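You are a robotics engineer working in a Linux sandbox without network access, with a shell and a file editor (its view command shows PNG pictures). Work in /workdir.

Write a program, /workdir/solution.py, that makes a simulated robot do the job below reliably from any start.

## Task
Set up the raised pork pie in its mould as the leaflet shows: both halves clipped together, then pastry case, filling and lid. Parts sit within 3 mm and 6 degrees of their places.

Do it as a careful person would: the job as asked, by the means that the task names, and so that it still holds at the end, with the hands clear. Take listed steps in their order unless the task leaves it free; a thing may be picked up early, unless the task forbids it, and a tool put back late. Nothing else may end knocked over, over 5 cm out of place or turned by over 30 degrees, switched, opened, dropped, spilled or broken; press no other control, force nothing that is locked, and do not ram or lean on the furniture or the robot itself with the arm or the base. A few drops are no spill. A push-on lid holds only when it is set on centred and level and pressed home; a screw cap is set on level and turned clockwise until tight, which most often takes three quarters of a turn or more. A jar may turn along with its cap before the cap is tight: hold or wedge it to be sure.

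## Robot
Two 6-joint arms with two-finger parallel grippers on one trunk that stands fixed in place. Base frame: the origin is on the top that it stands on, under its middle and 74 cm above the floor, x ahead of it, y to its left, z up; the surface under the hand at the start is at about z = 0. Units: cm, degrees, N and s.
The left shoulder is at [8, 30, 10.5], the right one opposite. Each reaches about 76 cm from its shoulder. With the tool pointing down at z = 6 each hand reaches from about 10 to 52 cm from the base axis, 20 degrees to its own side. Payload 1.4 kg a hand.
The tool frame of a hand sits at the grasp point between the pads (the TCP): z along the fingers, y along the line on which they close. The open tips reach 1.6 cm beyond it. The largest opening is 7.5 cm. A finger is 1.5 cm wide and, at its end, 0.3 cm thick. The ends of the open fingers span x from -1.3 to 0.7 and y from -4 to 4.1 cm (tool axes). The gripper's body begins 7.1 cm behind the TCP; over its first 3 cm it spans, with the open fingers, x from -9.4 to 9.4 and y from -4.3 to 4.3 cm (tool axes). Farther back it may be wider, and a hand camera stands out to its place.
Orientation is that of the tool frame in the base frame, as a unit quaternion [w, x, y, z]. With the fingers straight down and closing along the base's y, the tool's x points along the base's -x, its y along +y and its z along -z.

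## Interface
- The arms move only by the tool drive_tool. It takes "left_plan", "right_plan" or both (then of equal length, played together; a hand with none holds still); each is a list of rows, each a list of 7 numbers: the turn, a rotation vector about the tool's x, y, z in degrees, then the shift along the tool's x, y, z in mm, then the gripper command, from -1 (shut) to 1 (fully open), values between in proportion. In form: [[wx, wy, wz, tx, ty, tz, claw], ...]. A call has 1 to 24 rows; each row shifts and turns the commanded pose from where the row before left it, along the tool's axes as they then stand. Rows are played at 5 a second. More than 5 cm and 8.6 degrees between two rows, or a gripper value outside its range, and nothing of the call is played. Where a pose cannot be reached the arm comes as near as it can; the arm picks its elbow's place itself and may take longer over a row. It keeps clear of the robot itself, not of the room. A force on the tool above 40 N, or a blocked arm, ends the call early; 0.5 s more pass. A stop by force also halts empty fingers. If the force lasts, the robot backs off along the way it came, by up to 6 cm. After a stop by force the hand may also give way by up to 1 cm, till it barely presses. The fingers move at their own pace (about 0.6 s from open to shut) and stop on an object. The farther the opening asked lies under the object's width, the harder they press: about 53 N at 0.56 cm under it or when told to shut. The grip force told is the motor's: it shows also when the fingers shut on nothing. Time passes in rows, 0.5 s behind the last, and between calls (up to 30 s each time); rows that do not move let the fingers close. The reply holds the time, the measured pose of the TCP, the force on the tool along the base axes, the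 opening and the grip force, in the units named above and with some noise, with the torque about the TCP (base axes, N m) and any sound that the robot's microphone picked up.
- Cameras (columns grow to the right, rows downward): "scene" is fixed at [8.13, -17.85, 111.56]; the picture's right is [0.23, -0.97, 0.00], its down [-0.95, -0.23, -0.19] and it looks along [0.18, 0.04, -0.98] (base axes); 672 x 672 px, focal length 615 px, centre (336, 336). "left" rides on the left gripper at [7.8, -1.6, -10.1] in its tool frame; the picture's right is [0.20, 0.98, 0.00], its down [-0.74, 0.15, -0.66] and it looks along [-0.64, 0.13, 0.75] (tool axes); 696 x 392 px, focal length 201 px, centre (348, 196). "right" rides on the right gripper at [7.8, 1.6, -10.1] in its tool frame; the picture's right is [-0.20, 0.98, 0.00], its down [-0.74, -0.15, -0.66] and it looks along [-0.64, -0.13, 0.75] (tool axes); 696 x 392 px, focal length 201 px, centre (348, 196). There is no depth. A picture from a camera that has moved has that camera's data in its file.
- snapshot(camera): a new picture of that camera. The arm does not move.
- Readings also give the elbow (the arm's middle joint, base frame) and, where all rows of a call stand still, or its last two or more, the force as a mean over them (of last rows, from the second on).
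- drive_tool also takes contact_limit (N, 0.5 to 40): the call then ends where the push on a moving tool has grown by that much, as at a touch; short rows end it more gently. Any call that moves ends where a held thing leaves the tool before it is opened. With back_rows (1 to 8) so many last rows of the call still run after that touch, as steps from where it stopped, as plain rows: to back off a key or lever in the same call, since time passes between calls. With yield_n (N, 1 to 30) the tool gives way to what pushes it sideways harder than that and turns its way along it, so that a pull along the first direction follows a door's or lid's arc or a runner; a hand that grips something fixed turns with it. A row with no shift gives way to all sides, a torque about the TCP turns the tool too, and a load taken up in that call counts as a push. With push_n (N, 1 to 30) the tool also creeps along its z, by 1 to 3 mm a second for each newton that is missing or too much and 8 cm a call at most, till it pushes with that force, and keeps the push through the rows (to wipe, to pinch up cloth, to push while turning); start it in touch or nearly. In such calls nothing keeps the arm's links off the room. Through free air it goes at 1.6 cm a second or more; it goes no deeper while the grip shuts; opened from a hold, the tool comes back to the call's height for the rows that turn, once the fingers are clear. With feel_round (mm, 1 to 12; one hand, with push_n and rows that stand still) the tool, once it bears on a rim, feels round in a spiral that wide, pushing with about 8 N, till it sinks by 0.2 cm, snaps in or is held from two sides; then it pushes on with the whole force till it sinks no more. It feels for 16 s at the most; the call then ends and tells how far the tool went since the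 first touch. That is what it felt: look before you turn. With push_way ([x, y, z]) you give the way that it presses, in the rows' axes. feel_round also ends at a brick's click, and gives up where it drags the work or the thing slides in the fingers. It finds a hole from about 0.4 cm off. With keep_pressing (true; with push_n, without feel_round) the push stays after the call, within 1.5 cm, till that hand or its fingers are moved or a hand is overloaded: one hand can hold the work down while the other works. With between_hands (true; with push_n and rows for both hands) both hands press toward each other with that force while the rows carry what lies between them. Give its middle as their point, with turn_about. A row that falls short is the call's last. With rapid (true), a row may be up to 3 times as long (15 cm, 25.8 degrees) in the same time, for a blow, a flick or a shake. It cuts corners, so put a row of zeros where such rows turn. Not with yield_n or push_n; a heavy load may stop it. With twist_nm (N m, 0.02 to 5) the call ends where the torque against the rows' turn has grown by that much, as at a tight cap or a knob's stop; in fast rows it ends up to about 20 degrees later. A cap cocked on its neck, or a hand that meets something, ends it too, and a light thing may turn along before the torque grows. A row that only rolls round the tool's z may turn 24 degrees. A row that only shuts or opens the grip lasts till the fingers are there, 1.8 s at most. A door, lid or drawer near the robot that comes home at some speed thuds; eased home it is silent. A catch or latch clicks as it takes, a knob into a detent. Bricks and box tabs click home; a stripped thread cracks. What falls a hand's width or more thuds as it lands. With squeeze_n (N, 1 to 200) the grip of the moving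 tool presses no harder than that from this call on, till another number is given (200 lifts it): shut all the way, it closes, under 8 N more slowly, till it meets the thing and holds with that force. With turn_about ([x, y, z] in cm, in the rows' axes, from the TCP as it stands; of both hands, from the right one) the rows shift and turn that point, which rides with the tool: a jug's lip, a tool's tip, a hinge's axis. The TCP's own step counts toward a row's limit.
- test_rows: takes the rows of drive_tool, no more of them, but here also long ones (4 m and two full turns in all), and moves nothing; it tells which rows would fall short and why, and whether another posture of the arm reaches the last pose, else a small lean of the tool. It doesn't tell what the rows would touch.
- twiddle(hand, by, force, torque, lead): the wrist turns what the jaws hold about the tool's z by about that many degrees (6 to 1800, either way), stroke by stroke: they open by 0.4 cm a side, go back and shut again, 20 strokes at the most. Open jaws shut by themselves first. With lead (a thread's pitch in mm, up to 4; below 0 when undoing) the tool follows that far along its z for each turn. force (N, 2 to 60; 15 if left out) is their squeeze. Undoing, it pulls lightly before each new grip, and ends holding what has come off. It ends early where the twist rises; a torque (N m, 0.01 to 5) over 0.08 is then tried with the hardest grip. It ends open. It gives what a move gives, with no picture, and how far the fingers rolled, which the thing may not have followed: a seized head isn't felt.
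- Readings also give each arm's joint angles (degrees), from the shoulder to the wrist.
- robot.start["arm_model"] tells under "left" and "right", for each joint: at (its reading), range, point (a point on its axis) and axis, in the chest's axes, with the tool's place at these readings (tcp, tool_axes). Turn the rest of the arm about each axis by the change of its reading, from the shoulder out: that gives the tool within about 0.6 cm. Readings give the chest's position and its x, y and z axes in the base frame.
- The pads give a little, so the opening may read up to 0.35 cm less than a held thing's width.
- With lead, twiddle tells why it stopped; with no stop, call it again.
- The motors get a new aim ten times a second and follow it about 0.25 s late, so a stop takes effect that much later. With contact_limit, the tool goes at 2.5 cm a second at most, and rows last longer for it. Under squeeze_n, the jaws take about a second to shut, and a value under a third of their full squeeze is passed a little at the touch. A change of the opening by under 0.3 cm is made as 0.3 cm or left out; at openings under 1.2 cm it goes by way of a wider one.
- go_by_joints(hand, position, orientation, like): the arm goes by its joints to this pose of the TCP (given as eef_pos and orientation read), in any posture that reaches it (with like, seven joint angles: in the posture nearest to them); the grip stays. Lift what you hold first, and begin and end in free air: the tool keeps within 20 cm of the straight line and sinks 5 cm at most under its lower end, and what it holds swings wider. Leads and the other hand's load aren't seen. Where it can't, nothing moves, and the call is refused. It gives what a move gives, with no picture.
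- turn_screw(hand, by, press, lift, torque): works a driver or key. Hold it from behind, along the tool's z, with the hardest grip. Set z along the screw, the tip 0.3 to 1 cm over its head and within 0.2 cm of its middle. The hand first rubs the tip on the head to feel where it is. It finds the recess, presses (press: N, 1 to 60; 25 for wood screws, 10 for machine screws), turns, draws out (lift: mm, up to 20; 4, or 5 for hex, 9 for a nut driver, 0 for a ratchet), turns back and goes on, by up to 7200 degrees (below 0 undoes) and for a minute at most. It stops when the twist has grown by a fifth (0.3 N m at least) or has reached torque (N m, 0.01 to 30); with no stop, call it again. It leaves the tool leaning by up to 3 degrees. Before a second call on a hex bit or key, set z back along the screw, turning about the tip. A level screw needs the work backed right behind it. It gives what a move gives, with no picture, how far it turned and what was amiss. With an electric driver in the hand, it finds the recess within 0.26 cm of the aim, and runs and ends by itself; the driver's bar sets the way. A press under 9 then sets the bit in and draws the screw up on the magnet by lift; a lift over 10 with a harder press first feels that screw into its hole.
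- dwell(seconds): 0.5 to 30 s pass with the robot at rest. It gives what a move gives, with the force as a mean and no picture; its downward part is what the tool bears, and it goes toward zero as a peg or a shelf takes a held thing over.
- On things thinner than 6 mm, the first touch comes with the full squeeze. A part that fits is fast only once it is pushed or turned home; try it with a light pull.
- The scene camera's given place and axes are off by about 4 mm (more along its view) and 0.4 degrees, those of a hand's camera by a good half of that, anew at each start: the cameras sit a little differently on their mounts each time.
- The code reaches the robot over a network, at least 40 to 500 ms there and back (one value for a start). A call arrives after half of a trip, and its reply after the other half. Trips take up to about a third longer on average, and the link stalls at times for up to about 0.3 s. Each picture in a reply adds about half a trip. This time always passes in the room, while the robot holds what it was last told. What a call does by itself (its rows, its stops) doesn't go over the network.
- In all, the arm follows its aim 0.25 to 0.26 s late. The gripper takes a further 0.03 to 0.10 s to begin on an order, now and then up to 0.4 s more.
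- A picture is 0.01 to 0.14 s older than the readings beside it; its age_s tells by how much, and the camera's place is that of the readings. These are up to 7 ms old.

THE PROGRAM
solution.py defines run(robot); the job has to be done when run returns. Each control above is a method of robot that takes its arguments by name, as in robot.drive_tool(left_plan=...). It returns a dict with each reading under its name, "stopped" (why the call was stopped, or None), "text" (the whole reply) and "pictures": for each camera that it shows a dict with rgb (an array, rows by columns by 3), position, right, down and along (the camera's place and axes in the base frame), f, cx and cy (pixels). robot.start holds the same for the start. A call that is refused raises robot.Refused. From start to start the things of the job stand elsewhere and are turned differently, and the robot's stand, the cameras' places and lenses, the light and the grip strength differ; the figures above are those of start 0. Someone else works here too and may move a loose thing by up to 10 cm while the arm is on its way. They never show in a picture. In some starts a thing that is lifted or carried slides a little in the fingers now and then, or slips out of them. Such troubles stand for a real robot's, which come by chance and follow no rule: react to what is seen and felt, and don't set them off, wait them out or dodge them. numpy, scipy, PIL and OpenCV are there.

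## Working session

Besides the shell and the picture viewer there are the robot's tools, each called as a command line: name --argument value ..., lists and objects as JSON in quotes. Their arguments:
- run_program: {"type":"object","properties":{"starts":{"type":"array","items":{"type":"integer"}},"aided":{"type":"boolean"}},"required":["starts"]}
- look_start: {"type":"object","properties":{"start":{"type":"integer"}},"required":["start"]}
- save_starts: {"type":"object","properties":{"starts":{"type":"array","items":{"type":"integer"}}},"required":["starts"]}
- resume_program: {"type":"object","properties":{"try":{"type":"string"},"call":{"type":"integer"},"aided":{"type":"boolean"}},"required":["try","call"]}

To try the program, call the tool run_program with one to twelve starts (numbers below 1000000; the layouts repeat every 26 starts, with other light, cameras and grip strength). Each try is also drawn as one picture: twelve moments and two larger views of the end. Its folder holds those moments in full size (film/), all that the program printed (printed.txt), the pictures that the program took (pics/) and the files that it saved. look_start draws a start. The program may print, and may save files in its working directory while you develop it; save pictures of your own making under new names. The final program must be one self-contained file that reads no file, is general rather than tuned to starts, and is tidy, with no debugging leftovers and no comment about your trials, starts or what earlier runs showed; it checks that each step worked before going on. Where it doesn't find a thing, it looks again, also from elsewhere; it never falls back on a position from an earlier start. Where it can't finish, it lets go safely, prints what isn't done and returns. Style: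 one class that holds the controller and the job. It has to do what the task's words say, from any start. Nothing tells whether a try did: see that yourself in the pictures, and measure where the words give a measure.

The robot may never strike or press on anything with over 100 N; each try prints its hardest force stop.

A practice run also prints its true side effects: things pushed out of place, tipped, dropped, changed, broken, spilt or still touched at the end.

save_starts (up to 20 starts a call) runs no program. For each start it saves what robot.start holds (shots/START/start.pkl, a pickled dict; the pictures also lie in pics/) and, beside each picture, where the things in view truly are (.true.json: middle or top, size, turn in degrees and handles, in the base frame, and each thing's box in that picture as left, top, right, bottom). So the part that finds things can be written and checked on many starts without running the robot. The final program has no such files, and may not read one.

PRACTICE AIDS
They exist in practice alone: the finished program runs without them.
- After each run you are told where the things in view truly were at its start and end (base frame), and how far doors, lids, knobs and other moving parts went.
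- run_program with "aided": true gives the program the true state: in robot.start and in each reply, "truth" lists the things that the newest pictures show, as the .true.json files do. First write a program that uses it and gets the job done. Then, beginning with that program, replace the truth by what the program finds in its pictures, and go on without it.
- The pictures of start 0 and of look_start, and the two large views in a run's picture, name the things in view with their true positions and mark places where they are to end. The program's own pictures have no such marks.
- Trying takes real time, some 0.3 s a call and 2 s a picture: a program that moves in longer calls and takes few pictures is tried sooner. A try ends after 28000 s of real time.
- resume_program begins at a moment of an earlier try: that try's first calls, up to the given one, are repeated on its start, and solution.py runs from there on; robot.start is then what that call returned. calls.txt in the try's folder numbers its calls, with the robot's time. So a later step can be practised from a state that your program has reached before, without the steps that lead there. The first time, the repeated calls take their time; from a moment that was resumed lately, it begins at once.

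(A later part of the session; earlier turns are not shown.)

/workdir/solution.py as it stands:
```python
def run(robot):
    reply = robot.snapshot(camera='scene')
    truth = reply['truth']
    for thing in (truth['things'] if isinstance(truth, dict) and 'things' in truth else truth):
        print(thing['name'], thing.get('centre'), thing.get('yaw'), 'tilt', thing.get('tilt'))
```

resume_program --try "099_start2030" --call 288 --aided true

```text
start 2030: the program ran to its end; ended at 838 s after 1 calls; force stops 0; side effects: none; picture: runs/101_start2030/film.png
truly, at the start (base frame, cm): mould half middle [25.6, -2.9, 4.1], turned 14.0 degrees; mould half middle [39.4, -14.7, 4.1], turned -178.0 degrees; mould clip middle [19.5, -14.0, 4.3], turned -90.0 degrees; mould clip middle [19.5, -40.0, 4.3], turned -90.0 degrees; pastry case middle [40.7, -39.8, 4.3], turned 7.0 degrees; pork filling middle [11.6, -42.1, 2.3], turned 89.0 degrees; pastry lid middle [28.5, -47.0, 3.7], turned -90.0 degrees; mould base middle [29.0, -27.0, 1.9], turned -90.0 degrees; red prep board middle [29.0, -27.0, 1.8], turned -90.0 degrees
truly, at the end (base frame, cm): mould half middle [27.3, -27.0, 4.4], turned 90.0 degrees; mould half middle [30.7, -27.0, 4.4], turned -90.0 degrees; mould clip middle [29.0, -20.9, 4.6], turned 89.0 degrees; mould clip middle [28.9, -33.0, 4.6], turned -89.0 degrees; pastry case middle [29.0, -26.9, 5.0], turned 89.0 degrees; pork filling middle [28.9, -27.1, 4.8], turned -89.0 degrees; pastry lid middle [28.5, -47.0, 3.7], turned -90.0 degrees
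mould half [27.3, -27.0, 4.4] 90.0 tilt 0
mould half [30.7, -27.0, 4.4] -90.0 tilt 0
mould clip [29.0, -20.9, 4.6] 89.0 tilt 0
mould clip [28.9, -33.0, 4.6] -89.0 tilt 0
pastry case [29.0, -26.9, 5.0] 89.0 tilt 0
pork filling [28.9, -27.1, 4.8] -89.0 tilt 0
pastry lid [28.5, -47.0, 3.7] -90.0 tilt 0
```

resume_program --try "099_start2033" --call 325 --aided true

```text
start 2033: the program ran to its end; ended at 713 s after 1 calls; force stops 0; side effects: none; picture: runs/102_start2033/film.png
truly, at the start (base frame, cm): mould half middle [13.4, -15.4, 3.7], turned -165.0 degrees; mould half middle [40.3, -20.6, 4.1], turned -117.0 degrees; mould clip middle [19.5, -24.0, 4.3], turned -90.0 degrees; mould clip middle [19.5, -50.0, 4.3], turned -90.0 degrees; pastry case middle [40.0, -33.9, 4.3], turned -36.0 degrees; pork filling middle [19.3, -62.5, 3.6], turned 51.0 degrees; pastry lid middle [28.5, -57.0, 3.7], turned -90.0 degrees; mould base middle [29.0, -37.0, 1.9], turned -90.0 degrees; red prep board middle [29.0, -37.0, 1.8], turned -90.0 degrees; pork pie leaflet middle [57.1, -37.4, 13.3], turned -88.0 degrees
truly, at the end (base frame, cm): mould half middle [30.6, -36.9, 4.4], turned -89.0 degrees; mould half middle [27.2, -37.0, 4.4], turned 90.0 degrees; mould clip middle [28.9, -30.9, 4.6], turned 90.0 degrees; mould clip middle [29.0, -43.0, 4.6], turned -90.0 degrees; pastry case middle [29.0, -37.0, 5.0], turned -90.0 degrees; pork filling middle [29.1, -37.1, 4.8], turned 90.0 degrees; pastry lid middle [28.5, -57.0, 3.7], turned -90.0 degrees
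mould half [30.6, -36.9, 4.4] -89.0 tilt 0
mould half [27.2, -37.0, 4.4] 90.0 tilt 0
mould clip [28.9, -30.9, 4.6] 90.0 tilt 0
mould clip [29.0, -43.0, 4.6] -90.0 tilt 0
pastry case [29.0, -37.0, 5.0] -90.0 tilt 0
pork filling [29.1, -37.1, 4.8] 90.0 tilt 0
pastry lid [28.5, -57.0, 3.7] -90.0 tilt 0
```

resume_program --try "099_start2032" --call 261 --aided true

```text
start 2032: the program ran to its end; ended at 626 s after 1 calls; force stops 0; side effects: none; picture: runs/103_start2032/film.png
truly, at the start (base frame, cm): mould half middle [23.5, -9.3, 4.1], turned 1.0 degrees; mould half middle [44.3, -23.1, 4.1], turned -96.0 degrees; mould clip middle [24.5, -19.0, 4.3], turned -90.0 degrees; mould clip middle [24.5, -45.0, 4.3], turned -90.0 degrees; pastry case middle [45.4, -40.5, 4.3], turned -109.0 degrees; pork filling middle [23.6, -33.6, 3.6], turned -139.0 degrees; pastry lid middle [33.5, -52.0, 3.7], turned -90.0 degrees; mould base middle [34.0, -32.0, 1.9], turned -90.0 degrees; red prep board middle [34.0, -32.0, 1.8], turned -90.0 degrees
truly, at the end (base frame, cm): mould half middle [35.6, -32.0, 4.4], turned -90.0 degrees; mould half middle [32.2, -32.0, 4.4], turned 90.0 degrees; mould clip middle [33.9, -25.9, 4.6], turned 90.0 degrees; mould clip middle [33.9, -38.1, 4.6], turned -90.0 degrees; pastry case middle [33.9, -32.0, 5.0], turned 90.0 degrees; pork filling middle [33.9, -32.0, 4.8], turned 91.0 degrees; pastry lid middle [33.5, -52.0, 3.7], turned -90.0 degrees; mould base middle [34.0, -32.0, 1.9], turned -90.0 degrees; red prep board middle [34.0, -32.0, 1.8], turned -90.0 degrees
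mould half [35.6, -32.0, 4.4] -90.0 tilt 0
mould half [32.2, -32.0, 4.4] 90.0 tilt 0
mould clip [33.9, -25.9, 4.6] 90.0 tilt 0
mould clip [33.9, -38.1, 4.6] -90.0 tilt 0
pastry case [33.9, -32.0, 5.0] 90.0 tilt 0
pork filling [33.9, -32.0, 4.8] 91.0 tilt 0
pastry lid [33.5, -52.0, 3.7] -90.0 tilt 0
mould base [34.0, -32.0, 1.9] -90.0 tilt 0
red prep board [34.0, -32.0, 1.8] -90.0 tilt 0
```

resume_program --try "099_start2031" --call 257 --aided true

```text
start 2031: the program ran to its end; ended at 678 s after 1 calls; force stops 0; side effects: none; picture: runs/104_start2031/film.png
truly, at the start (base frame, cm): mould half middle [25.1, 0.3, 4.1], turned -43.0 degrees; mould half middle [38.7, -3.2, 4.1], turned -92.0 degrees; mould clip middle [24.5, -9.0, 4.3], turned -90.0 degrees; mould clip middle [24.5, -35.0, 4.3], turned -90.0 degrees; pastry case middle [44.9, -34.2, 4.3], turned -161.0 degrees; pork filling middle [25.6, -52.3, 2.7], turned 173.0 degrees; pastry lid middle [33.5, -42.0, 3.7], turned -90.0 degrees; mould base middle [34.0, -22.0, 1.9], turned -90.0 degrees; red prep board middle [34.0, -22.0, 1.8], turned -90.0 degrees; pork pie leaflet middle [62.4, -24.7, 13.3], turned -87.0 degrees
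truly, at the end (base frame, cm): mould half middle [32.3, -22.0, 4.4], turned 90.0 degrees; mould half middle [35.7, -22.0, 4.4], turned -90.0 degrees; mould clip middle [34.0, -15.8, 4.6], turned 90.0 degrees; mould clip middle [34.0, -28.2, 4.6], turned -91.0 degrees; pastry case middle [33.9, -22.1, 5.0], turned -90.0 degrees; pork filling middle [33.9, -21.9, 4.8], turned -90.0 degrees; pastry lid middle [33.5, -42.0, 3.7], turned -90.0 degrees
mould half [32.3, -22.0, 4.4] 90.0 tilt 0
mould half [35.7, -22.0, 4.4] -90.0 tilt 0
mould clip [34.0, -15.8, 4.6] 90.0 tilt 0
mould clip [34.0, -28.2, 4.6] -91.0 tilt 0
pastry case [33.9, -22.1, 5.0] -90.0 tilt 0
pork filling [33.9, -21.9, 4.8] -90.0 tilt 0
pastry lid [33.5, -42.0, 3.7] -90.0 tilt 0
```

resume_program --try "099_start2029" --call 291 --aided true

```text
start 2029: the program ran to its end; ended at 750 s after 1 calls; force stops 0; side effects: none; picture: runs/105_start2029/film.png
truly, at the start (base frame, cm): mould half middle [26.0, 23.8, 3.9], turned 76.0 degrees; mould half middle [40.5, 0.3, 4.1], turned 128.0 degrees; mould clip middle [19.5, 11.0, 4.3], turned -90.0 degrees; mould clip middle [19.5, -15.0, 4.3], turned -90.0 degrees; pastry case middle [41.2, -16.7, 4.3], turned 64.0 degrees; pork filling middle [37.9, -26.0, 3.6], turned 6.0 degrees; pastry lid middle [28.5, -22.0, 3.7], turned -90.0 degrees; mould base middle [29.0, -2.0, 1.9], turned -90.0 degrees; red prep board middle [29.0, -2.0, 1.8], turned -90.0 degrees; pork pie leaflet middle [57.8, -1.2, 13.3], turned -88.0 degrees
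truly, at the end (base frame, cm): mould half middle [30.8, -2.0, 4.4], turned -91.0 degrees; mould half middle [27.3, -2.1, 4.4], turned 89.0 degrees; mould clip middle [29.1, 4.0, 4.6], turned 89.0 degrees; mould clip middle [29.0, -8.3, 4.6], turned -91.0 degrees; pastry case middle [29.1, -2.0, 5.0], turned 89.0 degrees; pork filling middle [29.0, -2.0, 4.8], turned 89.0 degrees; pastry lid middle [28.5, -22.0, 3.7], turned -90.0 degrees
mould half [30.8, -2.0, 4.4] -91.0 tilt 0
mould half [27.3, -2.1, 4.4] 89.0 tilt 0
mould clip [29.1, 4.0, 4.6] 89.0 tilt 0
mould clip [29.0, -8.3, 4.6] -91.0 tilt 0
pastry case [29.1, -2.0, 5.0] 89.0 tilt 0
pork filling [29.0, -2.0, 4.8] 89.0 tilt 0
pastry lid [28.5, -22.0, 3.7] -90.0 tilt 0
```

resume_program --try "099_start2028" --call 257 --aided true

```text
start 2028: the program ran to its end; ended at 585 s after 1 calls; force stops 0; side effects: none; picture: runs/106_start2028/film.png
truly, at the start (base frame, cm): mould half middle [28.0, -5.2, 4.1], turned -19.0 degrees; mould half middle [44.2, -12.6, 4.1], turned 18.0 degrees; mould clip middle [24.5, -14.0, 4.3], turned -90.0 degrees; mould clip middle [24.5, -40.0, 4.3], turned -90.0 degrees; pastry case middle [45.8, -46.5, 4.3], turned 142.0 degrees; pork filling middle [16.8, -48.5, 2.3], turned 92.0 degrees; pastry lid middle [33.5, -47.0, 3.7], turned -90.0 degrees; mould base middle [34.0, -27.0, 1.9], turned -90.0 degrees; red prep board middle [34.0, -27.0, 1.8], turned -90.0 degrees
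truly, at the end (base frame, cm): mould half middle [32.2, -27.0, 4.4], turned 90.0 degrees; mould half middle [35.6, -27.0, 4.4], turned -89.0 degrees; mould clip middle [33.8, -20.8, 4.6], turned 91.0 degrees; mould clip middle [33.9, -33.2, 4.6], turned -90.0 degrees; pastry case middle [33.9, -27.0, 5.0], turned -90.0 degrees; pork filling middle [33.8, -26.9, 4.8], turned -90.0 degrees; pastry lid middle [33.5, -47.0, 3.7], turned -90.0 degrees
mould half [32.2, -27.0, 4.4] 90.0 tilt 0
mould half [35.6, -27.0, 4.4] -89.0 tilt 0
mould clip [33.8, -20.8, 4.6] 91.0 tilt 0
mould clip [33.9, -33.2, 4.6] -90.0 tilt 0
pastry case [33.9, -27.0, 5.0] -90.0 tilt 0
pork filling [33.8, -26.9, 4.8] -90.0 tilt 0
pastry lid [33.5, -47.0, 3.7] -90.0 tilt 0
```

resume_program --try "099_start2024" --call 273 --aided true

```text
start 2024: the program ran to its end; ended at 705 s after 1 calls; force stops 0; side effects: none; picture: runs/107_start2024/film.png
truly, at the start (base frame, cm): mould half middle [25.7, 4.2, 4.1], turned 167.0 degrees; mould half middle [45.9, -12.1, 4.1], turned 80.0 degrees; mould clip middle [24.5, -9.0, 4.3], turned -90.0 degrees; mould clip middle [24.5, -35.0, 4.3], turned -90.0 degrees; pastry case middle [46.6, -30.8, 4.3], turned 90.0 degrees; pork filling middle [28.0, -54.2, 2.3], turned -1.0 degrees; pastry lid middle [33.5, -42.0, 3.7], turned -90.0 degrees
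truly, at the end (base frame, cm): mould half middle [35.6, -21.9, 4.4], turned -90.0 degrees; mould half middle [32.2, -22.0, 4.4], turned 90.0 degrees; mould clip middle [33.9, -15.9, 4.6], turned 90.0 degrees; mould clip middle [33.9, -28.0, 4.6], turned -90.0 degrees; pastry case middle [34.0, -22.0, 5.0], turned -90.0 degrees; pork filling middle [33.9, -22.1, 4.8], turned 90.0 degrees; pastry lid middle [33.5, -42.0, 3.7], turned -90.0 degrees
mould half [35.6, -21.9, 4.4] -90.0 tilt 0
mould half [32.2, -22.0, 4.4] 90.0 tilt 0
mould clip [33.9, -15.9, 4.6] 90.0 tilt 0
mould clip [33.9, -28.0, 4.6] -90.0 tilt 0
pastry case [34.0, -22.0, 5.0] -90.0 tilt 0
pork filling [33.9, -22.1, 4.8] 90.0 tilt 0
pastry lid [33.5, -42.0, 3.7] -90.0 tilt 0
```

```bash
cd /workdir && head -3 solution.py; cp candidate_099.py solution.py && cmp solution.py runs/099_start2035/solution.py && echo "identical to the program of run 099"; awk 'length>100' solution.py | wc -l; grep -nE "open\(|pickle|json|truth|imwrite|\.save\(|np\.load|os\.|sys\.|TODO|debug|trial|start [0-9]|run [0-9]" solution.py; grep -nE "^(import|from|class) " solution.py; grep -n "print(" solution.py; sed -n 1,20p solution.py; tail -75 solution.py
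```

```text
def run(robot):
    reply = robot.snapshot(camera='scene')
    truth = reply['truth']
identical to the program of run 099
0
7:import contextlib
8:import itertools
9:import math
10:from types import SimpleNamespace as Record
12:import cv2
13:import numpy as np
14:from scipy.spatial import ConvexHull
15:from scipy.spatial.transform import Rotation
925:class Setback(Exception):
929:class PieMaker:
1221:            print(f'The {part.kind.name} seems to have left its place.')
2294:            print('The {} is {:.1f} cm and {:.0f} degrees off its place.'.format(
2359:            print(f'The {part.kind.name} was let go in its place, and shows nowhere else.')
2437:            print(f'Setback: {setback}.')
2457:        print(f'Not in place: {left}.' if left else 'The pie is set up.')
"""Sets up a raised pork pie: two mould halves, two clips, pastry case, filling and lid.

Things are found by laying the outlines of their shapes on the edges in the pictures. Each
picture from a hand also locates that hand over the red board, which corrects the arm's
readings. Lengths are in cm, angles in degrees, and a pose is a 4 x 4 matrix.
"""
import contextlib
import itertools
import math
from types import SimpleNamespace as Record

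import cv2
import numpy as np
from scipy.spatial import ConvexHull
from scipy.spatial.transform import Rotation


# ---------------------------------------------------------------- poses

UP = np.array([0, 0, 1.0])
        if part.pose is None:
            self.hunt(part)
        take = self.approach(part)
        if take and take.truing:
            self.true_up(part, take)
            self.leave_in_place(take.hand)
        elif take:
            self.pick(part, take)
            if take.seat is not None:
                self.fit_in(take)

    def fit_in(self, take):
        """Seats the held part. A mishap may shift halves that are not yet held by both clips."""
        try:
            self.seat(take.hand, take.seat)
        except Setback:
            if self.is_over_base(take.hand.pose, 10):
                for half in self.unlocked(HALF):
                    half.placed = False
            raise
        self.leave_in_place(take.hand)

    def back_off(self):
        """Lifts the hands clear after a setback."""
        for hand in self.hands:
            if not hand.part and hand.opening == 0:
                self.set_fingers(hand, hand.width + 1.2)
            if hand.pose[2, 3] < 14:
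                way = UP if abs(hand.pose[2, 1]) > 0.6 else self.way_out(hand.pose)
                self.move_to(hand, frame((6 if hand.part else 4) * way) @ hand.pose, pace=0.8)
            hand.sunk = False

    def set_down(self):
        """Lowers what is still held straight down, as far as there is room, and lets it go."""
        for hand in self.hands:
            if hand.part:
                obstacles, goal = self.obstacles(hand), hand.pose
                while min(self.load_clearance(hand.mesh, goal @ hand.hold, obstacles),
                          self.clearance(hand, goal, hand.width + 1.2, obstacles)) > 0.4:
                    goal = shift(z=-0.2) @ goal
                self.move_to(hand, goal, pace=0.8)
                self.let_go(hand)
        self.back_off()

    def attempt(self, action):
        """Does something; after a setback or any other error, backs off and gives False."""
        try:
            action()
            return True
        except Exception as setback:
            print(f'Setback: {setback}.')
            if action != self.back_off:
                self.attempt(self.back_off)
            return False

    def insist(self, action):
        return any(self.attempt(action) for _ in range(3))

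    def run(self):
        self.insist(self.get_bearings)
        while self.board is not None and self.to_do() and self.next_part().tries < 20:
            self.next_part().tries += 1
            self.attempt(self.step)
            if not self.to_do():
                self.insist(self.survey)
        if self.board is not None and self.to_do():
            if not self.insist(self.empty_hands):
                self.insist(self.set_down)
            self.insist(self.survey)
        left = ', '.join(part.kind.name for part in self.to_do())
        print(f'Not in place: {left}.' if left else 'The pie is set up.')


def run(robot):
    PieMaker(robot).run()
```

```bash
cd /workdir && python3 - <<'EOF'
import ast,re,tokenize,io
src=open('candidate_099.py').read()
t=ast.parse(src)
names=[n.name for n in ast.walk(t) if isinstance(n,ast.FunctionDef)]
names+=[x.id for n in t.body if isinstance(n,ast.Assign) for g in n.targets for x in ast.walk(g) if isinstance(x,ast.Name)]
print('unused:',[n for n in names if len(re.findall(r'\b'+n+r'\b',src))<2])
for tok in tokenize.generate_tokens(io.StringIO(src).readline):
    if tok.type==tokenize.COMMENT and '-----' not in tok.string: print(tok.start[0],tok.string)
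EOF
```

```text
unused: ['__init__']
125 # Joints: turret, shoulder, elbow, wrist pitch, wrist side, wrist roll.
128 # how far a joint trails its aim
129 # a joint that sticks makes no turn shorter than this
398 # opening of the fingers
895 # on the board, as the clips stand
896 # heights of the base's plate, the boss on it and the lid's rest
906 # on the base, or opposite
909 # bearings at which an arm may be parked
910 # spreads of a pose: cm along and degrees about x, y, z
919 # ratings from which a thing counts as seen: where expected, and anywhere
920 # edge searches: their reach in pixels, round by round
938 # on the part that is next
939 # (kind, place) of what a closer look did not bear out
2113 # any higher, it has met the boss
2283 # its soft chimney may have sat nearer to one finger; both now centre it
```

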